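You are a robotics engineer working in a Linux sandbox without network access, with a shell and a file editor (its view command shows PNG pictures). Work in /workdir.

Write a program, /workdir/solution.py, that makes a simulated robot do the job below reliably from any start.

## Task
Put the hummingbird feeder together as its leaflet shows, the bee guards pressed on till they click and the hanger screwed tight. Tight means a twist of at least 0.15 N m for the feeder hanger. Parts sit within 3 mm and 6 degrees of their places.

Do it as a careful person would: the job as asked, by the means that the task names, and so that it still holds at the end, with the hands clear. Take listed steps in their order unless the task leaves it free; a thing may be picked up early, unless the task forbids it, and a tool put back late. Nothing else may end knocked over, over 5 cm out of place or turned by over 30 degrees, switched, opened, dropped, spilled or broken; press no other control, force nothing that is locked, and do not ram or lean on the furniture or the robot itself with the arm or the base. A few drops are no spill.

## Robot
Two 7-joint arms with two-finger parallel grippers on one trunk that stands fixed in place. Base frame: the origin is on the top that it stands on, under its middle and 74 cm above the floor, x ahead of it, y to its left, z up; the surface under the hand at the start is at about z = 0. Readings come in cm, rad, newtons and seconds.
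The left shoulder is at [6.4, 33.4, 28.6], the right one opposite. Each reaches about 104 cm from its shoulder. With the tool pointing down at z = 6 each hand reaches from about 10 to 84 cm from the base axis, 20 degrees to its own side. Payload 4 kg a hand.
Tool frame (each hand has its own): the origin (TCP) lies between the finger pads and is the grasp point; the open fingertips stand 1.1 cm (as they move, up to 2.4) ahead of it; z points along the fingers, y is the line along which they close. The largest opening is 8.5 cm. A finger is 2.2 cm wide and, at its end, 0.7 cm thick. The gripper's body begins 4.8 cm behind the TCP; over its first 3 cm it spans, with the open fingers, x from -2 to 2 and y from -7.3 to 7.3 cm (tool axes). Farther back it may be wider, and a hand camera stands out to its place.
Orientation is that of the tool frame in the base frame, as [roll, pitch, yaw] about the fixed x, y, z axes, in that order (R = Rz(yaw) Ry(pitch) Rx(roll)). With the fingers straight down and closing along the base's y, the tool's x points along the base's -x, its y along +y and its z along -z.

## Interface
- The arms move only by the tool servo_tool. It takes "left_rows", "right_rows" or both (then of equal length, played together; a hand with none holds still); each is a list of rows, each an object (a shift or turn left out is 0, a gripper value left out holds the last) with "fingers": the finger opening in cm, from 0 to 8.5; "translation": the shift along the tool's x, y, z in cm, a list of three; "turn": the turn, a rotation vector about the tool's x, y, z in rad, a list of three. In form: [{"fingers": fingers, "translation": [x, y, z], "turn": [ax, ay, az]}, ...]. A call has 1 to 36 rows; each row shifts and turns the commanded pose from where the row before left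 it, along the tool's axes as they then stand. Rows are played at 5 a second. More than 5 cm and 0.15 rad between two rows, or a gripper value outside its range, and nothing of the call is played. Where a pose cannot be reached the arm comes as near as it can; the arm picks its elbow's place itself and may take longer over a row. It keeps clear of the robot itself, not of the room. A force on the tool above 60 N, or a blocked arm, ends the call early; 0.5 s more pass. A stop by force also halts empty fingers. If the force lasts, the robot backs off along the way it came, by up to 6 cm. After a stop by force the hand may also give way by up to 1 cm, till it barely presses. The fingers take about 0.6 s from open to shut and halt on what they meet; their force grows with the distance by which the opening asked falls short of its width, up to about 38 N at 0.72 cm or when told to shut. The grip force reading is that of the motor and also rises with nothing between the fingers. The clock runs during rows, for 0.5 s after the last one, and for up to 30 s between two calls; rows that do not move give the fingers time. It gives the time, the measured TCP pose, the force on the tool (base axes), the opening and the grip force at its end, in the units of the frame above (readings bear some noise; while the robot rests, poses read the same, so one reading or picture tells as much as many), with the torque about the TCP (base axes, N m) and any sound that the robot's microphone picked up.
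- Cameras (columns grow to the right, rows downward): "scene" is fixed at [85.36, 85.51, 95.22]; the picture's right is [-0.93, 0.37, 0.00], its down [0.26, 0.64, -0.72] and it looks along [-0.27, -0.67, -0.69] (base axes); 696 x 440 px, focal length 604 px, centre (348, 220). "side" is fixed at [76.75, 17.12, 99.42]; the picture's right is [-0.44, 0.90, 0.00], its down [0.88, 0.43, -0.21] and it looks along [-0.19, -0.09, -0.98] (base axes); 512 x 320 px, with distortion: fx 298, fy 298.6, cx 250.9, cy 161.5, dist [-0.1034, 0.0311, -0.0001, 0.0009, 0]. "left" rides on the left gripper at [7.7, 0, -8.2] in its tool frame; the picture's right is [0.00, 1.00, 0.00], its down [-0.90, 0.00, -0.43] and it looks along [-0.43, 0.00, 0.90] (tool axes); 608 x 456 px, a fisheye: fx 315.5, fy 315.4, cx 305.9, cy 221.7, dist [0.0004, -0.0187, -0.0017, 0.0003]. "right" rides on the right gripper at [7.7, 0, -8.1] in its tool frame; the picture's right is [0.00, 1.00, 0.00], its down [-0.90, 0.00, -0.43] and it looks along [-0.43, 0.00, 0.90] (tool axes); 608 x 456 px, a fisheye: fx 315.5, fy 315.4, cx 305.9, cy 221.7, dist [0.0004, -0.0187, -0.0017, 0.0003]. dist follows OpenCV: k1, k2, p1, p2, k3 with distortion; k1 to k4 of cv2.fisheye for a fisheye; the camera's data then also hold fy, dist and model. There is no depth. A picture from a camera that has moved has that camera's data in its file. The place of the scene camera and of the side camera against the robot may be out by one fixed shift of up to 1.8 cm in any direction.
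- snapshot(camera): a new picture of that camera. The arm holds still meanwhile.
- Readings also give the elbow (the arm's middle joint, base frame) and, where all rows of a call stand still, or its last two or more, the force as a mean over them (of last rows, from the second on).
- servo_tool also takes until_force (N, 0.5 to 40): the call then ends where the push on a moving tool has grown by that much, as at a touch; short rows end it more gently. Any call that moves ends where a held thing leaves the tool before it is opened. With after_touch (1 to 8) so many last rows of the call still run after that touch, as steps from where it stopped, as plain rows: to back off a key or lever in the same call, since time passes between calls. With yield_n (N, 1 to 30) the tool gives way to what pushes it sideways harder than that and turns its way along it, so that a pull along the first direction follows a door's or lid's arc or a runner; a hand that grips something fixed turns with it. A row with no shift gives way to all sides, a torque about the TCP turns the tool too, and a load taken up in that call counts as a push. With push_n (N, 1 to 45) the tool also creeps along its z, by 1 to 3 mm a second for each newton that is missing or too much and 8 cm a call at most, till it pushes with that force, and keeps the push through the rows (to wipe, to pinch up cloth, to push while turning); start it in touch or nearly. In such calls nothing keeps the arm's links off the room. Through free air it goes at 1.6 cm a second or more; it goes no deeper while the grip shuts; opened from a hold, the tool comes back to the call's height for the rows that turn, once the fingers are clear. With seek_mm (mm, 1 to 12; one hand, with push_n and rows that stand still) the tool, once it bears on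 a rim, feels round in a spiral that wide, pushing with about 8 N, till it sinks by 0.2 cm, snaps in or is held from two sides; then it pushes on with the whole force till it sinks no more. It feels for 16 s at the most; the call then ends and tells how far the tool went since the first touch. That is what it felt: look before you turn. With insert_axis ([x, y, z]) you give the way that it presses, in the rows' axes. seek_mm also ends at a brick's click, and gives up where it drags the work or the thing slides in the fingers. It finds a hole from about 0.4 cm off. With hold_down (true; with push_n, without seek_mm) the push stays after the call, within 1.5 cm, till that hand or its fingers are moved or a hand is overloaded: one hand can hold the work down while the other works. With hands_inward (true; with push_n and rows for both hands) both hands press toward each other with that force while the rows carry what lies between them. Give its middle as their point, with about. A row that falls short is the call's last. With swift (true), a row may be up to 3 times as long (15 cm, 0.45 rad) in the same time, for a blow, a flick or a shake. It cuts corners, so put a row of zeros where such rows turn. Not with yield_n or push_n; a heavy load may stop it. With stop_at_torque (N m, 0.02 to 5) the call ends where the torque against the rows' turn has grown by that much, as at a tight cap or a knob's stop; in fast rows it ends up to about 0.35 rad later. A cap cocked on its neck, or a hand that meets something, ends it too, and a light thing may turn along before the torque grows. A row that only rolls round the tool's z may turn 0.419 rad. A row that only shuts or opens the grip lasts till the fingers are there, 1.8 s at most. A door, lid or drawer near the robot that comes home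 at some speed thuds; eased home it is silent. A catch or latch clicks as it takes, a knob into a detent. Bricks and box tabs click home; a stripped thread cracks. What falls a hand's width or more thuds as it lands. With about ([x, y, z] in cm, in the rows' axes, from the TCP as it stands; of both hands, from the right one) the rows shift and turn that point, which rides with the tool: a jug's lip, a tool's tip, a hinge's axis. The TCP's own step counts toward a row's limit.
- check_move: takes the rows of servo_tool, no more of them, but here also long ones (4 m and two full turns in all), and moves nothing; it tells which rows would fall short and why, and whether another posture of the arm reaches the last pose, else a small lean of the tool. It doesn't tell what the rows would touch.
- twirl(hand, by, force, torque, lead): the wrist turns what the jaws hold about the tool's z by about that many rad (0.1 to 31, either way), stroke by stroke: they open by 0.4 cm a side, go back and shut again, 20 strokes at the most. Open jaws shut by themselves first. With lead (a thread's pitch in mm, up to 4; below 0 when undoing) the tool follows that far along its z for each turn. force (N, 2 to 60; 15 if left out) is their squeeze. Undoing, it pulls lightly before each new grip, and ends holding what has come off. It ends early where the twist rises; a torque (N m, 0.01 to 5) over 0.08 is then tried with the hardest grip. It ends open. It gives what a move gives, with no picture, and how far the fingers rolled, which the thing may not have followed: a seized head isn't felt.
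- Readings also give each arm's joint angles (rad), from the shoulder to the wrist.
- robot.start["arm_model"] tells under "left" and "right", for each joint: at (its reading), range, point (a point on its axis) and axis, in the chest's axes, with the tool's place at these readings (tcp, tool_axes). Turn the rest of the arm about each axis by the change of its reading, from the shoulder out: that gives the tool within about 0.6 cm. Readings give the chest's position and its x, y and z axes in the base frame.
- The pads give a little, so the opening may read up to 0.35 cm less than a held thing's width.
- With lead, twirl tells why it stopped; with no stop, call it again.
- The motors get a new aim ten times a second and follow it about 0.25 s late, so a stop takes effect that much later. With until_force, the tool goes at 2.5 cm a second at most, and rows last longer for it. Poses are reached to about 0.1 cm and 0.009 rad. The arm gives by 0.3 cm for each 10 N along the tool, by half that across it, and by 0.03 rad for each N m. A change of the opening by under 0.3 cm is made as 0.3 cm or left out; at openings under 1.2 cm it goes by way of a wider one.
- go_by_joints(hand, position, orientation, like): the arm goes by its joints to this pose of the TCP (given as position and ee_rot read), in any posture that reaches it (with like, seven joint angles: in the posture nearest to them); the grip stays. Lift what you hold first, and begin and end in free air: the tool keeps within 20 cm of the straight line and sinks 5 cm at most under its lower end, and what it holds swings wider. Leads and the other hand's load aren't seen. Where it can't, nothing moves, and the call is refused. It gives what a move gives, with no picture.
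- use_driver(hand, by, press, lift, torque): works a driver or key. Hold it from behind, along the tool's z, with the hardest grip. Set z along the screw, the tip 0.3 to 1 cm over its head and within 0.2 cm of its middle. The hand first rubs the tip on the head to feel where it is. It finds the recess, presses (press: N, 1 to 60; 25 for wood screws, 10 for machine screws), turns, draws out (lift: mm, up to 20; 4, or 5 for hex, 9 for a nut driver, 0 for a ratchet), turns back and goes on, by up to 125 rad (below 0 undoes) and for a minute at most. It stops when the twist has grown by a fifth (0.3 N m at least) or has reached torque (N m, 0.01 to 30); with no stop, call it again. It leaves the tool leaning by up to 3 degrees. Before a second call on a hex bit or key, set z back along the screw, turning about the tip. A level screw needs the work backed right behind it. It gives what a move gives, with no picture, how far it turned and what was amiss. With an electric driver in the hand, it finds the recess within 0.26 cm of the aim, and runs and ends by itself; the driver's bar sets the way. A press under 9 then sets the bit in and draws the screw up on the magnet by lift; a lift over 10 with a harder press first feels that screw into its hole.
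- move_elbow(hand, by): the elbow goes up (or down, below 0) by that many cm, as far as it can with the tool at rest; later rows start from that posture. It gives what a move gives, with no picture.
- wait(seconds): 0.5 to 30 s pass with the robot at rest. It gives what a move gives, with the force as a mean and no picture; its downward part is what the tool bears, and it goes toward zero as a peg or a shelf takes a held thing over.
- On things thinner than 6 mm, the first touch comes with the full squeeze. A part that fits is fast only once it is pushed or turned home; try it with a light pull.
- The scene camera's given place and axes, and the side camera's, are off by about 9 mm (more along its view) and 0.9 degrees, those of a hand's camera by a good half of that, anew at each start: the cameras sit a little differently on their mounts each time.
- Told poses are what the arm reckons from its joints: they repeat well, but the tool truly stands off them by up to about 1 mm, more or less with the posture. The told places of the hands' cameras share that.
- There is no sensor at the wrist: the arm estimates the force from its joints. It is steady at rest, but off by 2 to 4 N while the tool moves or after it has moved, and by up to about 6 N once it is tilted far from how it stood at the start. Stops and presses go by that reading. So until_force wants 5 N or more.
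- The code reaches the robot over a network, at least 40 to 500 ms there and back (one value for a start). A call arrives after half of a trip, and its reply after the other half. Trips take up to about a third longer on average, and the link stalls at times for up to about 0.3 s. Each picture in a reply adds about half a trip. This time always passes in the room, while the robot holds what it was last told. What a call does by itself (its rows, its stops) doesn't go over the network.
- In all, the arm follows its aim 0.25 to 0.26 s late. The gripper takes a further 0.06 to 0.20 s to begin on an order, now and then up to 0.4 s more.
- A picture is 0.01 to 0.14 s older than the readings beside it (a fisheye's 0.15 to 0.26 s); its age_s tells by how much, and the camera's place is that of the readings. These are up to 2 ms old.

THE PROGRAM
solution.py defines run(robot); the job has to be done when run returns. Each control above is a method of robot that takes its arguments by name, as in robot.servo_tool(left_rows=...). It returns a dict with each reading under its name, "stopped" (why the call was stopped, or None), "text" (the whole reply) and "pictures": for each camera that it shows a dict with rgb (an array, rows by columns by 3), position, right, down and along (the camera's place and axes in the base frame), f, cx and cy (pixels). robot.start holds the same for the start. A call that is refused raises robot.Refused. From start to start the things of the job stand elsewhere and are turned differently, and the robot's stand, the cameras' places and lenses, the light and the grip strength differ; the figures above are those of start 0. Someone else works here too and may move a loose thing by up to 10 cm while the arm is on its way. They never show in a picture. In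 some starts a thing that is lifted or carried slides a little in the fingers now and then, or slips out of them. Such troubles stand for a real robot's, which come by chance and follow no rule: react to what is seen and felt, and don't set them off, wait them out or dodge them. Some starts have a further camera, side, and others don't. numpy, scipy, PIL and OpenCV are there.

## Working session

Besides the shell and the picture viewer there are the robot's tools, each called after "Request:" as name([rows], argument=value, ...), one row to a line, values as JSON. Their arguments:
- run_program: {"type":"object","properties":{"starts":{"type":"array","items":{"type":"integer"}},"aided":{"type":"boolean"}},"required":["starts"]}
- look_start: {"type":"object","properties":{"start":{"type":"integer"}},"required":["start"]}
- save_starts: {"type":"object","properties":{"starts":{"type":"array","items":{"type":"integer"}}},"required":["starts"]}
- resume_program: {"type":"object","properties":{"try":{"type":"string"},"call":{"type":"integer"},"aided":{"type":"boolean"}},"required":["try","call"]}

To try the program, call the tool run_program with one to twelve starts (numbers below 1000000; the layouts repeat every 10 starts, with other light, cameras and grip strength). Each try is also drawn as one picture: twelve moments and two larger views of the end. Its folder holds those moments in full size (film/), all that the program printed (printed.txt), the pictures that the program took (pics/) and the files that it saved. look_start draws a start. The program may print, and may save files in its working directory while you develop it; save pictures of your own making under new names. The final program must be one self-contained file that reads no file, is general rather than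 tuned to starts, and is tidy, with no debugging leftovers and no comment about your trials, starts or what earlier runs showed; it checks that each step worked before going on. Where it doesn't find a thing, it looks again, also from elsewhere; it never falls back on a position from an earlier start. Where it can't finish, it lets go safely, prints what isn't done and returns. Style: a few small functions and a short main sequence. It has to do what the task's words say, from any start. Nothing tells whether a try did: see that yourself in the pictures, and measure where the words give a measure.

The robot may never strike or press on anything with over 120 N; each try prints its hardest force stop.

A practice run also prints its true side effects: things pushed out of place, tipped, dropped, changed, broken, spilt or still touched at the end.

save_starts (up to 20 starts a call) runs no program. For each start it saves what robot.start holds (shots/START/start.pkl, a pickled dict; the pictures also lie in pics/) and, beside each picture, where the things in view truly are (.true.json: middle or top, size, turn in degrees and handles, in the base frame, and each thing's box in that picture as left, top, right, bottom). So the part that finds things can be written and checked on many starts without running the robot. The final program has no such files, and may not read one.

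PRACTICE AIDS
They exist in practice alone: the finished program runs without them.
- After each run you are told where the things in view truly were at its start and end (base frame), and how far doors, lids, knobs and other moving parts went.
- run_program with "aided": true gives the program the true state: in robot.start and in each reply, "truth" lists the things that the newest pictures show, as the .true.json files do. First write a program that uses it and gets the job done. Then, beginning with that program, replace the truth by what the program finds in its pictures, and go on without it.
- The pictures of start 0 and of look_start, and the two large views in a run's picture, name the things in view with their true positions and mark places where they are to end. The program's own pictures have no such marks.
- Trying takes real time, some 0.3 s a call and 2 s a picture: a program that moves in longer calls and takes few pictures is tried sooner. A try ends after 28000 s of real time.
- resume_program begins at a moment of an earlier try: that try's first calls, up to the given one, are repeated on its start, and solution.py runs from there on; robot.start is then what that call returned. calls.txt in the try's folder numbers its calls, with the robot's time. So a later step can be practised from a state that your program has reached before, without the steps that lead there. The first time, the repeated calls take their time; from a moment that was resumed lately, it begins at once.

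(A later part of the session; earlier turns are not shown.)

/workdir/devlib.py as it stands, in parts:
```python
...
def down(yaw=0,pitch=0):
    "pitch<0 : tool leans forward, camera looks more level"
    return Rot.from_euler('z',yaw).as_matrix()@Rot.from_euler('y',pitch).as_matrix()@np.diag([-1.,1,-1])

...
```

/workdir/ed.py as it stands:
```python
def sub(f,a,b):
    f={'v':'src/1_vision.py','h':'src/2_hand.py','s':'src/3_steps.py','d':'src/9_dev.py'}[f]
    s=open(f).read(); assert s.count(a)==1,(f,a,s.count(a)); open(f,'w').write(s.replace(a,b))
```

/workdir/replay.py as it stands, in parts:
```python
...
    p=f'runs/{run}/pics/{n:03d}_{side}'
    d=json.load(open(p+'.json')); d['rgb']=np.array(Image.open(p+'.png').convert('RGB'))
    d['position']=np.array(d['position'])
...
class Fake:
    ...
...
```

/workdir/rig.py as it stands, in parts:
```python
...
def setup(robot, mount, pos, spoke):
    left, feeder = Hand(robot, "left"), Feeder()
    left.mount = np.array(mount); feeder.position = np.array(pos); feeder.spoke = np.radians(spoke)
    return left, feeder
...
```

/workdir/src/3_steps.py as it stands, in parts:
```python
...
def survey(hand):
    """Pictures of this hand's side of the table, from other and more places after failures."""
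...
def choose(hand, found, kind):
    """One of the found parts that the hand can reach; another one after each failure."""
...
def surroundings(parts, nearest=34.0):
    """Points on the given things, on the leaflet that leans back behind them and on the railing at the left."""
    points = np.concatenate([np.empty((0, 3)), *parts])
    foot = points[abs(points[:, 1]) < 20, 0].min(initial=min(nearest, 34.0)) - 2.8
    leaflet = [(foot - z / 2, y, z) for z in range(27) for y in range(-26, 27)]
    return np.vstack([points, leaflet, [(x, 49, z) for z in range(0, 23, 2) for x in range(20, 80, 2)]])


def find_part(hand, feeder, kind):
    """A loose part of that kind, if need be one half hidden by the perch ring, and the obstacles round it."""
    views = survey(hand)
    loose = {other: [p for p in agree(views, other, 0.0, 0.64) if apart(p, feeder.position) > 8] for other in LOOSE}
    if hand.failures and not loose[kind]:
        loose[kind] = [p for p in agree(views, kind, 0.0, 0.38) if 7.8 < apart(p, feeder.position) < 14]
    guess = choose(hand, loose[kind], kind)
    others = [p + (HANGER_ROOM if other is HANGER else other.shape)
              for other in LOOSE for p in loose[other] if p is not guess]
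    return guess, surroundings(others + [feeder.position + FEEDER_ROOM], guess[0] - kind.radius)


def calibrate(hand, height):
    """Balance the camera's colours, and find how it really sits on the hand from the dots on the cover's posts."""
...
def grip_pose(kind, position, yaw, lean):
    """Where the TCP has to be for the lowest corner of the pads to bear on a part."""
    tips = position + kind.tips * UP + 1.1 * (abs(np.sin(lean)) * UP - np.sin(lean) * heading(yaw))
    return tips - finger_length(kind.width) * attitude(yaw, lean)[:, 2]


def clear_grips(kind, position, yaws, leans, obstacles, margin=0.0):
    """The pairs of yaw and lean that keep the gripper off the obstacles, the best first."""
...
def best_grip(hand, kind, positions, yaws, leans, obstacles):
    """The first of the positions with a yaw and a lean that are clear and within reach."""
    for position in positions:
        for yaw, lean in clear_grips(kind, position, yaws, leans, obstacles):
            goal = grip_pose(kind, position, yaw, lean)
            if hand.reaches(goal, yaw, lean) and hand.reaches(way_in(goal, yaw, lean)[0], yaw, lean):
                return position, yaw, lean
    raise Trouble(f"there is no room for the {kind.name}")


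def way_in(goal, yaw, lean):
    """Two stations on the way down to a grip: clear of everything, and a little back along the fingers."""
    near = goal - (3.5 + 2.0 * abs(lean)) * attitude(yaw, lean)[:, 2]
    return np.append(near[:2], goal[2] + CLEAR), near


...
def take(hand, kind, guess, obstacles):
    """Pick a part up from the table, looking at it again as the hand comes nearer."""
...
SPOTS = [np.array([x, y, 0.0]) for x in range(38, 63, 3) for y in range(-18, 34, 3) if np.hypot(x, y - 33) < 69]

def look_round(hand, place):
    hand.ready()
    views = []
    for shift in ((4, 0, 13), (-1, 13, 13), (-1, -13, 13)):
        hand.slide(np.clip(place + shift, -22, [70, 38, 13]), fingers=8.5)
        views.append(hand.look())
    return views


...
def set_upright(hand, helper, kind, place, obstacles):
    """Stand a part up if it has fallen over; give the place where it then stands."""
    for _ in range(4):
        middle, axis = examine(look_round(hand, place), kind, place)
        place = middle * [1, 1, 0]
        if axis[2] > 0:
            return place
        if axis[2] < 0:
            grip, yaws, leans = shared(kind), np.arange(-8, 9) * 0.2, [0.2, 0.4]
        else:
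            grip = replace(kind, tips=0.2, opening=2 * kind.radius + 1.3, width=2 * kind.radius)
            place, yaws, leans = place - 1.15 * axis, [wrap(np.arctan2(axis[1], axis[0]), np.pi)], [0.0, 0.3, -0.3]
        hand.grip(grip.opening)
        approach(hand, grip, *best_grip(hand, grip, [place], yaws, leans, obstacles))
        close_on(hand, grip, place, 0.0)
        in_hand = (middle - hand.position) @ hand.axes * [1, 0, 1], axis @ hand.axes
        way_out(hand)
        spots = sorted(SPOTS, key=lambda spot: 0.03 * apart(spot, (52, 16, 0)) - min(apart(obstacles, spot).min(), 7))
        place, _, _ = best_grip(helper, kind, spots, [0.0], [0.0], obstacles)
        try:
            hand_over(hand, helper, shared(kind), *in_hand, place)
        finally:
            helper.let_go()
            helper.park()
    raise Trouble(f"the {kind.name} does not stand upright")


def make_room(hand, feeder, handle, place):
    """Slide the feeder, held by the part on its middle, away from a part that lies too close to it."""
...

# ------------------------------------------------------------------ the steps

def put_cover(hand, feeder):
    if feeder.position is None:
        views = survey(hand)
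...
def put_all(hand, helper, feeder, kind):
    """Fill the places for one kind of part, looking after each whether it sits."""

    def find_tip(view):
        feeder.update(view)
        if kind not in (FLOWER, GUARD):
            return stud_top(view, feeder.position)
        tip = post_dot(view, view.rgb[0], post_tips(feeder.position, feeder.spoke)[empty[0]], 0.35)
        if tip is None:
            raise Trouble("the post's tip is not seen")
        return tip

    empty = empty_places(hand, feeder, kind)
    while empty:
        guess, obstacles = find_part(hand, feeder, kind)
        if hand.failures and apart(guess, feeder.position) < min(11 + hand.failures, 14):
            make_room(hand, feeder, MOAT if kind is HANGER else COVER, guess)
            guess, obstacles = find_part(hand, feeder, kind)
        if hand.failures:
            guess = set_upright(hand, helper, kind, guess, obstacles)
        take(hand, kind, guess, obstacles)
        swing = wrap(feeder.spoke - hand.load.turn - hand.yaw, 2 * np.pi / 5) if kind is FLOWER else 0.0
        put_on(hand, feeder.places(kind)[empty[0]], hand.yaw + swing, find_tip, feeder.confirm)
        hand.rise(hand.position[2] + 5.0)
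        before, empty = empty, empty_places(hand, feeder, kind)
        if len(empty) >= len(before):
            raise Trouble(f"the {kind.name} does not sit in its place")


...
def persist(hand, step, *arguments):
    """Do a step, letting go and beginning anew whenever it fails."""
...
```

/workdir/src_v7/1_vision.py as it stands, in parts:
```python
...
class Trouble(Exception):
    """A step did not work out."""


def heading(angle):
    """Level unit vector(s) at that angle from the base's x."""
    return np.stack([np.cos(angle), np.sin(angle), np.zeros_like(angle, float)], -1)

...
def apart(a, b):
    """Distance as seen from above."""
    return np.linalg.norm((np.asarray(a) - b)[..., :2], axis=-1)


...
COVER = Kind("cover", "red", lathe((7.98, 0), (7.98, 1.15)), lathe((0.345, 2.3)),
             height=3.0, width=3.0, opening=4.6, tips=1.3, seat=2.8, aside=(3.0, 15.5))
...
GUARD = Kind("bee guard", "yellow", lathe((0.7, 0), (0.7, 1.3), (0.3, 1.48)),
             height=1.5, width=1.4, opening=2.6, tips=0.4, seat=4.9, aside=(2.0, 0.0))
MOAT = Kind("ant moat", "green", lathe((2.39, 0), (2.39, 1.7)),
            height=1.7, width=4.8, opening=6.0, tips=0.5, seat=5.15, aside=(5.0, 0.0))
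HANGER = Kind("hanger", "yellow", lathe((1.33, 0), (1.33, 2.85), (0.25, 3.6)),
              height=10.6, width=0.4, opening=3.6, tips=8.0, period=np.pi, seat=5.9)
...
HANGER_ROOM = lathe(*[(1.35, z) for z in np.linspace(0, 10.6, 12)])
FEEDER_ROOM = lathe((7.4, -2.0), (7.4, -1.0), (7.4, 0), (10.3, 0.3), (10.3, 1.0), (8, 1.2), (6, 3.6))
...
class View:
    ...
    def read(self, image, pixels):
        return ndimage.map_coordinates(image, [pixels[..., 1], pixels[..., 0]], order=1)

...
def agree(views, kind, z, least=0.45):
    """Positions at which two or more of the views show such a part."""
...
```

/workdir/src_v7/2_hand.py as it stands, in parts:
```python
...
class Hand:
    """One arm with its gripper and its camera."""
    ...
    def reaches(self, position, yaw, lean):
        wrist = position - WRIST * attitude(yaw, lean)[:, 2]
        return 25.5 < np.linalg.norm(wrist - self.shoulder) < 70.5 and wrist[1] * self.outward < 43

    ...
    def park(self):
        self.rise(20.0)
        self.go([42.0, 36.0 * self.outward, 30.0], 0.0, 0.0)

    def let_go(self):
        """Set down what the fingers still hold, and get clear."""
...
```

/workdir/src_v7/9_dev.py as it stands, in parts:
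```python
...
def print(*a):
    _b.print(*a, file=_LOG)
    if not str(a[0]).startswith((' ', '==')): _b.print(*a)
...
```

```bash
cd /workdir; cat src/9_dev.py; cat build.sh; cat rig.py; cat replay.py; ls runs | tail -15; ls runs/046_start100 runs/046_start100/pics | head -40
```

```text
# ============================ DEV INSTRUMENTATION ============================
import pickle as _pk, functools as _ft
np.set_printoptions(precision=2, suppress=True, linewidth=200)
_LOG = open('log.txt', 'w', buffering=1)
import builtins as _b
def print(*a):
    _b.print(*a, file=_LOG)
    if not str(a[0]).startswith((' ', '==')): _b.print(*a)
_S = {'n': 0, 'truth': [], 'hand': None}
def _f(x):
    if isinstance(x, Kind): return x.name
    if isinstance(x, View): return 'v%d' % getattr(x, 'n', -1)
    if isinstance(x, Hand): return x.side[0].upper()
    if isinstance(x, Feeder): return 'F'
    if isinstance(x, (float, np.floating)): return '%.2f' % x
    if isinstance(x, np.ndarray): return str(x) if x.size < 13 else 'arr'
    if isinstance(x, list) and len(x) > 20: return 'many'
    if isinstance(x, (list, tuple)): return '[' + ' '.join(_f(i) for i in x[:8]) + ']'
    return str(x)
_N = {'cover': 'cover', 'flower': 'flower', 'bee guard': 'guard', 'ant moat': 'moat', 'hanger': 'hanger', 'basin': 'basin'}
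def _true(kind, p):
    c = [t for t in _S['truth'] if _N[kind.name] in t['name']]
    if not c: return ''
    t = min(c, key=lambda t: apart(np.array(t['centre']), p))
    return ' TRUE %s z%s yaw %s tilt %s' % (t['centre'][:2], t['foot_top_z'][0], t['yaw'], t['tilt'])
def _log(name, extra=None):
    fn = globals()[name]
    @_ft.wraps(fn)
    def w(*a, **k):
        try: r = fn(*a, **k)
        except Trouble as e:
            print('  !', name, _f(list(a)), e); raise
        print('  .', name, _f([x for x in a]), '->', _f(r), extra(a, r) if extra else '')
        return r
    globals()[name] = w
_look, _servo, _persist, _fit, _match = Hand.look, Hand.servo, persist, fit, match
def _lk(self):
    self.reply = self.robot.wait(seconds=0.5); _S['calls'] = _S.get('calls', 0) + 2
    r = self.robot.snapshot(camera=self.side)
    v = View(r['pictures'][self.side], self.mount, self.gains); _S['n'] += 1; v.n = _S['n']; _S['truth'] = r.get('truth', [])
    pic = dict(v.picture); pic['rgb'] = cv2.imencode('.png', pic['rgb'])[1]
    _pk.dump(dict(pic=pic, side=self.side, mount=self.mount, gains=self.gains, tcp=self.position, R=self.axes, yaw=self.yaw, lean=self.lean, truth=_S['truth'], load=None if not self.load else (self.load.kind.name, self.load.offset), width=self.reading('width')), open('view%03d.pkl' % v.n, 'wb'))
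    return v
Hand.look = _lk
def _sv(self, rows, **o):
    _servo(self, rows, **o); r = self.reply; _S['t'] = r['time_s']
    if r['stopped'] or r.get('heard') or _S.get('verbose'):
        print('    >', r['time_s'], self.side[0], self.position, 'F', self.reading('wrist_force'), 'T', self.reading('ft_torque'), 'w', self.reading('width'), 'E', self.reading('elbow').round(0), (r['stopped'] or '').replace('the force on the tool changed by as much as asked', 'TOUCH')[:110], r.get('heard') or '')
Hand.servo = _sv
_sw = Hand.swing
def _swing(self, *a, **k):
    _sw(self, *a, **k); r = self.reply
    if r['stopped'] or _S.get('verbose'): print('    >> swing', r['time_s'], self.side[0], self.position, self.reading('ee_rot'), 'E', self.reading('elbow').round(0), self.reading('joint angles'), r['stopped'] or '')
Hand.swing = _swing
def persist(hand, step, *a):
    print('==', max(hand.reply['time_s'], _S.get('t', 0)), step.__name__, _f(list(a)))
    _S['verbose'] = step.__name__ in ('press_guard', 'tighten')
    r = _persist(hand, step, *a)
    return r
def fit(*a, **k):
    r = _fit(*a, **k); _S['share'] = r[1]; _S['fpos'] = r[0]; return r
def match(*a, **k):
    r = _match(*a, **k); _S['score'] = r[1]; _S['mpos'] = r[0]; return r
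_ls = least_squares
def least_squares(f, x0, **k):
    r = _ls(f, x0, **k)
    if len(x0) == 9 and 'loss' in k: print('  BA', np.round(r.x, 3).tolist(), np.linalg.norm(r.fun[:-6].reshape(-1, 2), axis=1).round(1))
    return r
_log('measure', lambda a, r: 'share %.2f' % _S['share'] + _true(a[1], r[0]))
_log('stud_top', lambda a, r: 'share %.2f score %.2f' % (_S['share'], _S['score']) + _true(STUD, r))
_cf = Feeder.confirm
def _confirm(self, view):
    try: _cf(self, view)
    finally: print('  . confirm', _f(view), 'share %.2f off %.2f' % (_S['share'], apart(_S['fpos'], self.position)), _true(COVER, self.position))
Feeder.confirm = _confirm
_log('agree'); _log('best_grip'); _log('examine', lambda a, r: _true(a[1], r[0])); _log('set_upright'); _log('make_room'); _log('hand_over'); _log('find_basin', lambda a, r: _true(STUD, r))
_log('twist', lambda a, r: 'yaw %.2f %s share %.2f' % (a[0].yaw, a[0].position, _S['share']) + _true(COVER, a[1].position))
_log('is_tight', lambda a, r: 'spoke %.1f share %.2f' % (np.degrees(a[1].spoke), _S['share']) + _true(COVER, a[1].position) + _true(HANGER, a[1].position))
_seated = seated
def seated(view, mask, kind, place):
    r = _seated(view, mask, kind, place)
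    print('  . seated', _f(view), kind.name, r, 'score %.2f off %.2f' % (_S['score'], apart(_S['mpos'], place)), _true(kind, place) if _S['score'] > 0.1 else ''); return r
_log('check_hold', lambda a, r: 'off %s turn %.2f w %s' % (a[0].load.offset, a[0].load.turn, a[0].reading('width')))
_log('inspect', lambda a, r: '%s spoke %.1f share %.2f' % (a[1].position, np.degrees(a[1].spoke), _S['share']) + _true(COVER, a[1].position))
_log('lower', lambda a, r: str(a[0].position + a[0].axes @ a[0].load.offset))
_pd = post_dot
def post_dot(view, image, tip, reach):
    r = _pd(view, image, tip, reach)
    if reach < 0.39: print('  . post_dot', _f(view), tip, None if r is None else (r - tip)[:2])
    return r
_lg = Hand.let_go
def _letgo(self):
    _lg(self); _lk(self)
    print('  . after let_go v%d' % _S['n'], [(t['name'].split()[-1], t['centre'], t['tilt']) for t in _S['truth'] if t['tilt'] > 2 and 'leaf' not in t['name']])
Hand.let_go = _letgo
#!/bin/bash
cd /workdir
if [ "$1" = final ]; then cat src/[0-8]*.py > solution.py; else cat src/[0-9]*.py > solution.py; fi
python3 -c "import ast;ast.parse(open('solution.py').read())" && wc -l solution.py

_KN = {'flower': FLOWER, 'guard': GUARD, 'moat': MOAT, 'hanger': HANGER}
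_W = {}
def world(hand):
    """truth of loose parts, merged over scene snapshots"""
    t = hand.robot.snapshot(camera='scene').get('truth', []) 
    return [(k, np.array(i['centre']), i) for i in t for n, k in _KN.items() if n in i['name']]
def show(hand, tag=''):
    print('WORLD', tag, [(k.name[-5:], c.tolist(), i['tilt']) for k, c, i in world(hand)])
def obst(hand, feeder, me):
    w = [(k, c * [1, 1, 0]) for k, c, i in world(hand) if apart(c, me) > 0.8]
    return surroundings([c + (HANGER_ROOM if k is HANGER else k.shape) for k, c in w] + [feeder.position + FEEDER_ROOM])
def setup(robot, mount, pos, spoke):
    left, feeder = Hand(robot, "left"), Feeder()
    left.mount = np.array(mount); feeder.position = np.array(pos); feeder.spoke = np.radians(spoke)
    return left, feeder
def three(hand, guess):
    for shift in ((1, 0, 14), (-1, 13, 14), (-1, -13, 14)):
        hand.go(np.clip(guess + shift, -22, [70, 38, 14]), 0.0, 0.0, fingers=8.5)
        hand.look()
    print('three', _S['n'] - 2, guess)
def rig_turn(hand, helper, feeder, kind, c, axis_claim):
    ob = obst(hand, feeder, c); grip = shared(kind); half = kind.shape[:, 2].max() / 2
    if kind is FLOWER: grip = replace(kind, tips=0.4)
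    place, home = open_spot(helper, shared(kind), 0.0, 0.0, ob)
    seize(hand, grip, c, YAWS, [0.2, 0.4], ob)
    ih = (c + half * UP - hand.position) @ hand.axes, axis_claim @ hand.axes
    way_out(hand)
    try: hand_over(hand, helper, kind, *ih, home)
    finally: helper.let_go(); helper.park()
    return place
import json,sys,glob,re,numpy as np,cv2
from PIL import Image
exec(open('solution.py').read())
np.set_printoptions(precision=2,suppress=True,linewidth=200)
def load(run,n,side='left',mount=np.zeros(6),gains=np.ones(3)):
    p=f'runs/{run}/pics/{n:03d}_{side}'
    d=json.load(open(p+'.json')); d['rgb']=np.array(Image.open(p+'.png').convert('RGB'))
    d['position']=np.array(d['position'])
    return View(d,mount,gains)
class Fake:
    side='left'; failures=0; outward=1.0; shoulder=np.array([6.4,33.4,28.6]); mount=np.zeros(6); gains=np.ones(3)
    reaches=Hand.reaches
    def __init__(s,run): s.run=run; s.ns=[int(re.search(r'(\d+)_left',f)[1]) for f in sorted(glob.glob(f'runs/{run}/pics/*_left.png'),key=lambda f:int(re.search(r'(\d+)_left',f)[1]))][1:]
    def ready(s): pass
    def go(s,*a,**k): pass
    def look(s): s.n=s.ns.pop(0); return load(s.run,s.n,mount=s.mount,gains=s.gains)
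043_start777771
044_start612499
045_start612499
046_start100
046_start101
046_start102
046_start103
046_start104
046_start105
046_start106
046_start107
046_start108
046_start109
046_start612499
046_start777771
runs/046_start100:
calls.txt
film
film.png
pics
printed.txt
solution.py

runs/046_start100/pics:
000_left.json
000_left.png
000_right.json
000_right.png
000_scene.json
000_scene.png
000_side.json
000_side.png
010_right.json
010_right.png
014_right.json
014_right.png
017_right.json
017_right.png
021_right.json
021_right.png
025_right.json
025_right.png
029_right.json
029_right.png
033_right.json
033_right.png
037_right.json
037_right.png
046_right.json
046_right.png
050_right.json
050_right.png
053_right.json
053_right.png
057_right.json
```

```bash
cd /workdir; cat runs/046_start100/printed.txt | head -40; wc -l runs/046_start100/calls.txt; ls runs/046_start100/pics | grep left.png | sort -n | tr '\n' ' '; ls runs/046_start100/film
```

```text
put_all: the bee guard is not where it was
put_all: there is no room for the bee guard
put_all: there is no room for the bee guard
put_all: there is no room for the bee guard
put_all: there is no room for the bee guard
put_all: there is no room for the bee guard
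put_all: there is no room for the bee guard
put_all: there is no room for the bee guard
put_all: there is no room for the bee guard
put_all: there is no room for the bee guard
put_all: there is no room for the bee guard
put_all: there is no room for the bee guard
put_all: there is no room for the bee guard
put_all: there is no room for the bee guard
put_all: there is no room for the bee guard
put_all: there is no room for the bee guard
Not done: bee guards on the posts; bee guard 1 pressed home; bee guard 2 pressed home; bee guard 3 pressed home; bee guard 4 pressed home; ant moat on the stud; hanger on the stud; hanger screwed tight; left arm out of the way
943 runs/046_start100/calls.txt
000_left.png 095_left.png 098_left.png 102_left.png 105_left.png 109_left.png 113_left.png 116_left.png 120_left.png 124_left.png 131_left.png 134_left.png 138_left.png 141_left.png 146_left.png 150_left.png 157_left.png 165_left.png 171_left.png 178_left.png 181_left.png 185_left.png 188_left.png 193_left.png 197_left.png 204_left.png 210_left.png 217_left.png 223_left.png 226_left.png 230_left.png 233_left.png 237_left.png 242_left.png 248_left.png 256_left.png 262_left.png 269_left.png 272_left.png 275_left.png 278_left.png 283_left.png 288_left.png 294_left.png 302_left.png 308_left.png 311_left.png 318_left.png 321_left.png 324_left.png 327_left.png 331_left.png 336_left.png 342_left.png 349_left.png 356_left.png 362_left.png 365_left.png 368_left.png 371_left.png 376_left.png 380_left.png 386_left.png 394_left.png 400_left.png 406_left.png 409_left.png 412_left.png 416_left.png 420_left.png 424_left.png 430_left.png 438_left.png 444_left.png 450_left.png 453_left.png 456_left.png 459_left.png 464_left.png 470_left.png 476_left.png 479_left.png 482_left.png 488_left.png 491_left.png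 494_left.png 497_left.png 503_left.png 510_left.png 513_left.png 516_left.png 519_left.png 524_left.png 527_left.png 530_left.png 533_left.png 540_left.png 546_left.png 549_left.png 552_left.png 555_left.png 561_left.png 564_left.png 567_left.png 570_left.png 576_left.png 582_left.png 585_left.png 588_left.png 592_left.png 597_left.png 600_left.png 603_left.png 606_left.png 612_left.png 619_left.png 622_left.png 625_left.png 628_left.png 633_left.png 636_left.png 639_left.png 642_left.png 648_left.png 655_left.png 658_left.png 661_left.png 664_left.png 669_left.png 672_left.png 675_left.png 678_left.png 685_left.png 691_left.png 694_left.png 697_left.png 700_left.png 705_left.png 708_left.png 711_left.png 714_left.png 721_left.png 727_left.png 730_left.png 733_left.png 736_left.png 741_left.png 744_left.png 747_left.png 750_left.png 757_left.png 763_left.png 766_left.png 769_left.png 772_left.png 777_left.png 780_left.png 783_left.png 786_left.png 793_left.png 799_left.png 802_left.png 805_left.png 808_left.png 813_left.png 816_left.png 819_left.png 822_left.png 828_left.png 835_left.png 838_left.png 841_left.png 844_left.png 849_left.png 852_left.png 855_left.png 858_left.png 864_left.png 870_left.png 873_left.png 876_left.png 880_left.png 885_left.png 888_left.png 891_left.png 894_left.png 900_left.png 906_left.png 909_left.png 912_left.png 915_left.png 920_left.png 924_left.png 927_left.png 930_left.png 936_left.png 942_left.png 945_left.png 948_left.png 951_left.png 956_left.png 959_left.png 962_left.png 965_left.png 972_left.png 978_left.png 981_left.png 984_left.png 987_left.png 992_left.png 995_left.png 998_left.png 1001_left.png 00_0s.png
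01_42s.png
02_92s.png
03_131s.png
04_209s.png
05_287s.png
06_440s.png
07_603s.png
08_744s.png
09_872s.png
10_1075s.png
11_1239s.png
```

View /workdir/runs/046_start100/film.png

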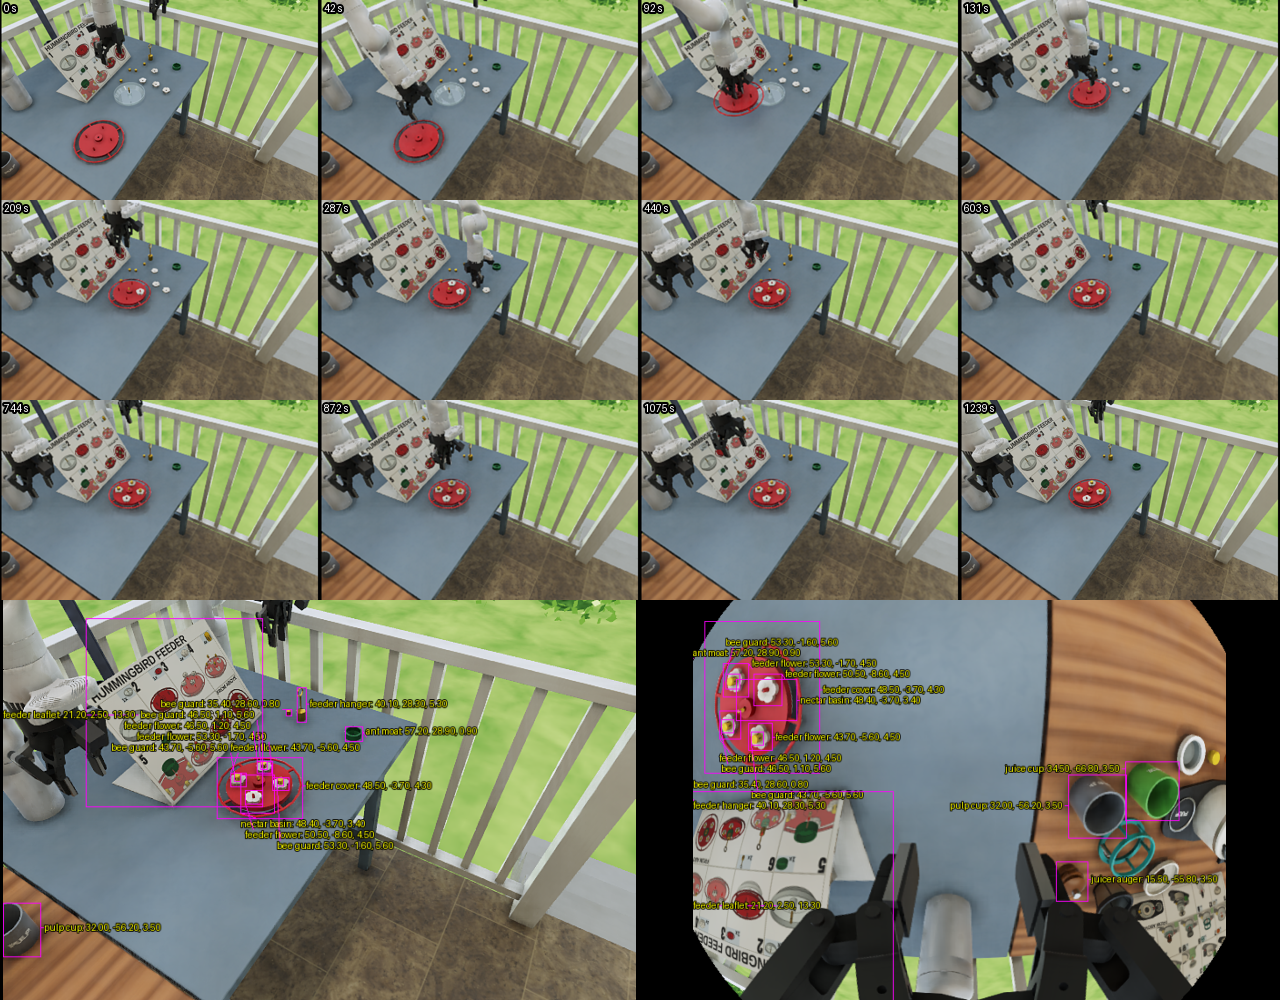

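```bash
cd /workdir; ./build.sh final; cat > t80.py <<'EOF'
exec(open('replay.py').read())
h=Fake('046_start100')
g=np.array([35.4,28.6,0]); hg=np.array([40.1,28.3,0]); moat=np.array([57.2,28.9,0]); fe=np.array([48.5,-3.7,2.8])
for name,parts in (('with hanger',[hg+HANGER_ROOM,moat+MOAT.shape,fe+FEEDER_ROOM]),('no hanger',[moat+MOAT.shape,fe+FEEDER_ROOM])):
    ob=surroundings(parts,g[0]-0.7)
    yaws=np.arange(-8,9)*0.2
    gr=clear_grips(GUARD,g,yaws,[0,-.25,.25,-.4,.4],ob)
    print(name,[(round(a,1),b,h.reaches(grip_pose(GUARD,g,a,b),a,b),h.reaches(way_in(grip_pose(GUARD,g,a,b),a,b)[0],a,b)) for a,b in gr][:14])
    print(len(gr))
ob=surroundings([g+GUARD.shape,moat+MOAT.shape,fe+FEEDER_ROOM],g[0]-0.7)
for a in np.arange(-7,8)*.2:
    print(round(a,1),clear_grips(HANGER,hg,[a],[0.0],ob), h.reaches(grip_pose(HANGER,hg,a,0),a,0),h.reaches(way_in(grip_pose(HANGER,hg,a,0),a,0)[0],a,0))
EOF
python3 t80.py; python3 - <<'EOF'
import json,glob
for f in sorted(glob.glob('/workdir/shots/*/pics/000_scene.true.json'))[:12]:
    t=json.load(open(f)); t=t if isinstance(t,list) else t.get('things',t)
    print(f.split('/')[3],[(i['name'].split()[-1][:5],i['centre'][:2]) for i in t if any(k in i['name'] for k in('hanger','leaf','moat','guard','basin'))])
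EOF
```

```text
1001 solution.py
with hanger [(np.float64(0.0), -0.4, np.False_, np.False_), (np.float64(0.2), -0.4, np.False_, np.False_)]
2
no hanger [(np.float64(0.0), 0, np.True_, np.True_), (np.float64(-0.2), 0, np.True_, np.True_), (np.float64(0.2), 0, np.True_, np.True_), (np.float64(-0.4), 0, np.True_, np.True_), (np.float64(0.4), 0, np.True_, np.True_), (np.float64(-0.6), 0, np.True_, np.True_), (np.float64(0.6), 0, np.True_, np.True_), (np.float64(-0.8), 0, np.True_, np.True_), (np.float64(0.8), 0, np.True_, np.True_), (np.float64(-1.0), 0, np.True_, np.True_), (np.float64(1.0), 0, np.True_, np.True_), (np.float64(-1.2), 0, np.True_, np.True_), (np.float64(1.2), 0, np.True_, np.True_), (np.float64(-1.4), 0, np.True_, np.True_)]
82
-1.4 [(np.float64(-1.4000000000000001), 0.0)] True True
-1.2 [(np.float64(-1.2000000000000002), 0.0)] True True
-1.0 [(np.float64(-1.0), 0.0)] True True
-0.8 [(np.float64(-0.8), 0.0)] True True
-0.6 [(np.float64(-0.6000000000000001), 0.0)] True True
-0.4 [(np.float64(-0.4), 0.0)] True True
-0.2 [(np.float64(-0.2), 0.0)] True True
0.0 [(np.float64(0.0), 0.0)] True True
0.2 [(np.float64(0.2), 0.0)] True True
0.4 [(np.float64(0.4), 0.0)] True True
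0.6 [(np.float64(0.6000000000000001), 0.0)] True True
0.8 [(np.float64(0.8), 0.0)] True True
1.0 [(np.float64(1.0), 0.0)] True True
1.2 [(np.float64(1.2000000000000002), 0.0)] True True
1.4 [(np.float64(1.4000000000000001), 0.0)] True True
0 [('basin', [48.4, -3.8]), ('moat', [57.2, 28.9]), ('guard', [37.3, 3.4]), ('guard', [39.9, 22.0]), ('guard', [35.8, 13.3]), ('guard', [39.1, 14.6]), ('hange', [40.1, 28.3]), ('leafl', [21.2, 2.5])]
1 [('basin', [41.9, -7.2]), ('moat', [46.2, 30.1]), ('guard', [34.3, 5.5]), ('guard', [48.4, 21.7]), ('guard', [39.2, 3.6]), ('guard', [35.9, 15.6]), ('hange', [36.9, 22.0]), ('leafl', [18.5, -3.2])]
10 [('basin', [48.4, -3.8]), ('moat', [57.2, 28.9]), ('guard', [37.3, 3.4]), ('guard', [39.9, 22.0]), ('guard', [35.8, 13.3]), ('guard', [39.1, 14.6]), ('hange', [40.1, 28.3]), ('leafl', [21.2, 2.6])]
11 [('basin', [41.9, -7.2]), ('moat', [46.2, 30.1]), ('guard', [34.3, 5.5]), ('guard', [48.4, 21.7]), ('guard', [39.2, 3.6]), ('guard', [35.9, 15.6]), ('hange', [36.9, 22.0]), ('leafl', [18.5, -3.2])]
12 [('basin', [45.4, -2.8]), ('moat', [59.1, 26.4]), ('guard', [44.9, 8.5]), ('guard', [41.0, 16.0]), ('guard', [37.7, 12.2]), ('guard', [35.2, 20.0]), ('hange', [42.8, 30.3]), ('leafl', [22.3, 6.4])]
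13 [('basin', [46.9, -4.2]), ('moat', [48.7, 25.1]), ('guard', [53.3, 7.3]), ('guard', [40.5, 14.9]), ('guard', [35.4, 14.2]), ('guard', [35.5, 6.7]), ('hange', [34.6, 27.6]), ('leafl', [21.3, -2.1])]
14 [('basin', [45.6, -4.7]), ('moat', [55.4, 27.4]), ('guard', [42.8, 6.4]), ('guard', [39.7, 12.6]), ('guard', [31.8, 9.8]), ('guard', [36.0, 9.9]), ('hange', [32.6, 21.3]), ('leafl', [17.3, 4.8])]
15 [('basin', [47.9, -4.2]), ('moat', [48.5, 26.0]), ('guard', [40.1, 9.7]), ('guard', [37.8, 21.5]), ('guard', [33.5, 5.6]), ('guard', [32.4, 11.5]), ('hange', [40.8, 30.6]), ('leafl', [17.7, -0.8])]
16 [('basin', [45.7, -3.2]), ('moat', [47.9, 28.4]), ('guard', [34.3, 3.7]), ('guard', [43.2, 19.2]), ('guard', [35.9, 10.5]), ('guard', [47.2, 11.4]), ('hange', [40.8, 25.7]), ('leafl', [16.2, 3.8])]
17 [('basin', [45.5, -5.8]), ('moat', [50.0, 31.0]), ('guard', [41.0, 9.5]), ('guard', [48.1, 6.6]), ('guard', [36.6, 9.9]), ('guard', [40.6, 17.3]), ('hange', [39.5, 21.9]), ('leafl', [20.1, 0.2])]
18 [('basin', [47.8, -5.4]), ('moat', [63.3, 16.2]), ('guard', [42.3, 13.1]), ('guard', [33.3, 14.3]), ('guard', [34.0, -1.1]), ('guard', [31.3, 20.0]), ('hange', [41.4, 26.8]), ('leafl', [19.6, -6.3])]
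19 [('basin', [49.8, -5.3]), ('moat', [50.9, 29.4]), ('guard', [43.0, 7.3]), ('guard', [42.9, 19.5]), ('guard', [36.5, 8.5]), ('guard', [37.6, 20.2]), ('hange', [29.0, 24.6]), ('leafl', [20.5, -3.6])]
```

```bash
cd /workdir; cat ed.py; cat > e20.py <<'EOF'
exec(open('ed.py').read())
sub('v','''    """A step did not work out."""
''','''    """A step did not work out."""


class NoRoom(Trouble):
    """The gripper cannot get at a part."""
''')
sub('s','''def find_part(hand, feeder, kind):
    """A loose part of that kind, if need be one half hidden by the perch ring, and the obstacles round it."""
    views = survey(hand)
    loose = {other: [p for p in agree(views, other, 0.0, 0.64) if apart(p, feeder.position) > 8] for other in LOOSE}
    if hand.failures and not loose[kind]:
        loose[kind] = [p for p in agree(views, kind, 0.0, 0.38) if 7.8 < apart(p, feeder.position) < 14]
    guess = choose(hand, loose[kind], kind)
    others = [p + (HANGER_ROOM if other is HANGER else other.shape)
              for other in LOOSE for p in loose[other] if p is not guess]
    return guess, surroundings(others + [feeder.position + FEEDER_ROOM], guess[0] - kind.radius)
''','''def obstacles_round(kind, place, loose, feeder):
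    others = [p + (HANGER_ROOM if other is HANGER else other.shape)
              for other in LOOSE for p in loose[other] if p is not place]
    return surroundings(others + [feeder.position + FEEDER_ROOM], place[0] - kind.radius)


def find_part(hand, feeder, kind):
    """A loose part of that kind, if need be one half hidden by the perch ring, and all the loose parts by kind."""
    views = survey(hand)
    loose = {other: [p for p in agree(views, other, 0.0, 0.64) if apart(p, feeder.position) > 8] for other in LOOSE}
    if hand.failures and not loose[kind]:
        loose[kind] = [p for p in agree(views, kind, 0.0, 0.38) if 7.8 < apart(p, feeder.position) < 14]
    return choose(hand, loose[kind], kind), loose
''')
sub('s','''    raise Trouble(f"there is no room for the {kind.name}")''','''    raise NoRoom(f"there is no room for the {kind.name}")''')
sub('s','''def look_round(hand, place):''','''def free_spot(hand, kind, yaw, lean, obstacles):
    """A place on the table, well away from other things, where this hand can set a part down."""
    spots = sorted(SPOTS, key=lambda spot: 0.03 * apart(spot, (52, 16, 0)) - min(apart(obstacles, spot).min(), 9))
    return best_grip(hand, kind, spots, [yaw], [lean], obstacles)[0]


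def look_round(hand, place):''')
sub('s','''        spots = sorted(SPOTS, key=lambda spot: 0.03 * apart(spot, (52, 16, 0)) - min(apart(obstacles, spot).min(), 7))
        place, _, _ = best_grip(helper, kind, spots, [0.0], [0.0], obstacles)
''','''        place = free_spot(helper, kind, 0.0, 0.0, obstacles)
''')
sub('s','''

# ------------------------------------------------------------------ the steps
''','''

def move_neighbour(hand, feeder, kind, place, loose):
    """Carry the part of another kind that is most in the way at a place to a free spot."""
    near = [(other, p) for other in LOOSE for p in loose[other]
            if other is not kind and apart(p, place) < 7 + other.height / 2]
    if near:
        other, position = min(near, key=lambda part: apart(part[1], place) - part[0].height / 2)
        obstacles = obstacles_round(other, position, loose, feeder)
        take(hand, other, position, obstacles)
        spot = free_spot(hand, other, hand.yaw, 0.0, obstacles) if False else free_spot(hand, other, hand.yaw, hand.lean, obstacles)
        hand.load.home = grip_pose(other, spot, hand.yaw, hand.lean), hand.yaw, hand.lean
        hand.let_go()


def fetch(hand, helper, feeder, kind):
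    """Find a loose part and pick it up; after failures, first make room for it and stand it upright."""
    place, loose = find_part(hand, feeder, kind)
    if hand.failures and apart(place, feeder.position) < min(11 + hand.failures, 14):
        make_room(hand, feeder, MOAT if kind is HANGER else COVER, place)
        place, loose = find_part(hand, feeder, kind)
    obstacles = obstacles_round(kind, place, loose, feeder)
    try:
        take(hand, kind, set_upright(hand, helper, kind, place, obstacles) if hand.failures else place, obstacles)
    except NoRoom:
        if not hand.load:
            move_neighbour(hand, feeder, kind, place, loose)
        raise


# ------------------------------------------------------------------ the steps
''')
sub('s','''free_spot(hand, other, hand.yaw, 0.0, obstacles) if False else ''','')
sub('s','''        guess, obstacles = find_part(hand, feeder, kind)
        if hand.failures and apart(guess, feeder.position) < min(11 + hand.failures, 14):
            make_room(hand, feeder, MOAT if kind is HANGER else COVER, guess)
            guess, obstacles = find_part(hand, feeder, kind)
        if hand.failures:
            guess = set_upright(hand, helper, kind, guess, obstacles)
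        take(hand, kind, guess, obstacles)
''','''        fetch(hand, helper, feeder, kind)
''')
EOF
python3 e20.py; ./build.sh final; sed -n 440,470p runs/046_start100/calls.txt | cut -c1-170; cat rigH.py
```

```text
def sub(f,a,b):
    f={'v':'src/1_vision.py','h':'src/2_hand.py','s':'src/3_steps.py','d':'src/9_dev.py'}[f]
    s=open(f).read(); assert s.count(a)==1,(f,a,s.count(a)); open(f,'w').write(s.replace(a,b))
1035 solution.py
440 578.4 s wait
441 578.5 s snapshot
442 580.0 s servo_tool
443 581.2 s wait
444 581.3 s snapshot
445 583.2 s servo_tool
446 584.4 s wait
447 584.5 s snapshot
448 587.5 s servo_tool
449 588.6 s wait
450 588.8 s snapshot
451 590.1 s wait
452 591.1 s servo_tool
453 592.4 s servo_tool
454 594.8 s servo_tool
455 595.9 s wait
456 596.1 s snapshot
457 597.4 s servo_tool
458 598.5 s servo_tool
459 601.4 s go_by_joints
460 602.7 s servo_tool
461 603.8 s wait
462 603.9 s snapshot
463 605.5 s servo_tool
464 606.6 s wait
465 606.7 s snapshot
466 608.8 s servo_tool
467 610.0 s wait
468 610.1 s snapshot
469 611.6 s servo_tool
470 612.8 s wait
def run(robot):
    robot.start = dict(robot.start, **robot.wait(seconds=0.5))
    left, feeder = setup(robot, MOUNT, POS, SPOKE); left.gains = np.array(GAINS)
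    print('RESULT', persist(left, tighten, feeder))
    left.look(); left.park()
```

```bash
cd /workdir; cat > e21.py <<'EOF'
exec(open('ed.py').read())
sub('s','''    near = [(other, p) for other in LOOSE for p in loose[other]
            if other is not kind and apart(p, place) < 7 + other.height / 2]
''','''    near = [(other, p) for other in LOOSE for p in loose[other] if other is not kind and apart(p, place) < 9]
''')
EOF
python3 e21.py; ./build.sh final
cat > t81.py <<'EOF'
exec(open('replay.py').read())
run=sys.argv[1]
h=Fake(run); calibrate(h,COVER.seat); print('MOUNT,GAINS=',h.mount.round(4).tolist(),',',h.gains.round(3).tolist())
EOF
python3 t81.py 046_start100; python3 t81.py 046_start109
cat > rigI.py <<'EOF'
def run(robot):
    robot.start = dict(robot.start, **robot.wait(seconds=0.5))
    left, feeder = setup(robot, MOUNT, POS, SPOKE); left.gains = np.array(GAINS); right = Hand(robot, 'right')
    right.yaw = right.lean = 0.0
    steps = [(put_all, right, feeder, GUARD), *[(press_guard, feeder, i) for i in range(4)], (put_all, right, feeder, MOAT), (put_all, right, feeder, HANGER), (tighten, feeder)]
    for s in steps:
        if not persist(left, *s): print('FAILED'); return
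    left.look(); left.park(); print('DONE')
EOF
```

```text
1034 solution.py
MOUNT,GAINS= [-0.2233, -0.3889, -0.0031, 0.0018, 0.0062, 0.0032] , [1.03, 1.0, 1.02]
MOUNT,GAINS= [-0.0987, 0.1805, 0.0587, -0.0073, -0.0028, 0.0025] , [0.945, 1.0, 1.058]
```

```bash
cd /workdir; ./build.sh; cat rig.py rigI.py >> solution.py; echo 'MOUNT,GAINS,POS,SPOKE=[-0.2233, -0.3889, -0.0031, 0.0018, 0.0062, 0.0032],[1.03,1.0,1.02],[48.5,-3.7,2.8],0' >> solution.py
```

```text
1131 solution.py
```

Request:
resume_program(try="046_start100", call=456, aided=true)

```text
start 100: the program ran to its end; ended at 1188 s after 473 calls; force stops 0; side effects: none; picture: runs/047_start100/film.png
truly, at the start (base frame, cm): nectar basin middle [48.4, -3.8, 3.4], turned 78.0 degrees; feeder cover middle [52.0, -30.1, 1.5], turned 67.0 degrees; feeder flower middle [61.5, 9.1, 0.5], turned 98.0 degrees; feeder flower middle [54.7, 10.4, 0.5], turned 92.0 degrees; feeder flower middle [47.1, 9.4, 0.5], turned 144.0 degrees; feeder flower middle [48.3, 19.5, 0.5], turned 160.0 degrees; ant moat middle [57.2, 28.9, 0.9], turned 92.0 degrees; bee guard middle [37.3, 3.4, 0.8], turned 86.0 degrees; bee guard middle [39.9, 22.0, 0.8], turned 94.0 degrees; bee guard middle [35.8, 13.3, 0.8], turned 87.0 degrees; bee guard middle [39.1, 14.6, 0.8], turned 77.0 degrees; feeder hanger middle [40.1, 28.3, 5.3], turned 86.0 degrees; feeder leaflet middle [21.2, 2.5, 13.3], turned 96.0 degrees
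truly, at the end (base frame, cm): nectar basin middle [48.1, -2.6, 3.4], turned 18.0 degrees; feeder cover middle [48.1, -2.6, 4.3], turned 9.0 degrees; feeder flower middle [45.1, -6.7, 4.5], turned 5.0 degrees; feeder flower middle [43.9, 0.6, 4.5], turned 3.0 degrees; feeder flower middle [52.3, -5.7, 4.5], turned 76.0 degrees; feeder flower middle [51.3, 1.6, 4.5], turned 79.0 degrees; ant moat middle [48.1, -2.7, 6.0], turned 34.0 degrees; bee guard middle [51.2, 1.6, 5.5], turned 27.0 degrees; bee guard middle [45.1, -6.8, 5.5], turned 39.0 degrees; bee guard middle [43.9, 0.5, 5.5], turned 29.0 degrees; bee guard middle [52.3, -5.6, 5.5], turned 18.0 degrees; feeder hanger middle [48.1, -2.6, 10.9], turned 15.0 degrees; pulp cup middle [32.0, -56.2, 3.5], turned 90.0 degrees; juice cup middle [34.5, -66.8, 3.5], turned 90.0 degrees; juicer auger middle [15.5, -55.8, 3.5], turned 90.0 degrees; feeder leaflet middle [21.2, 2.5, 13.3], turned 96.0 degrees
put_all: there is no room for the bee guard
DONE
```

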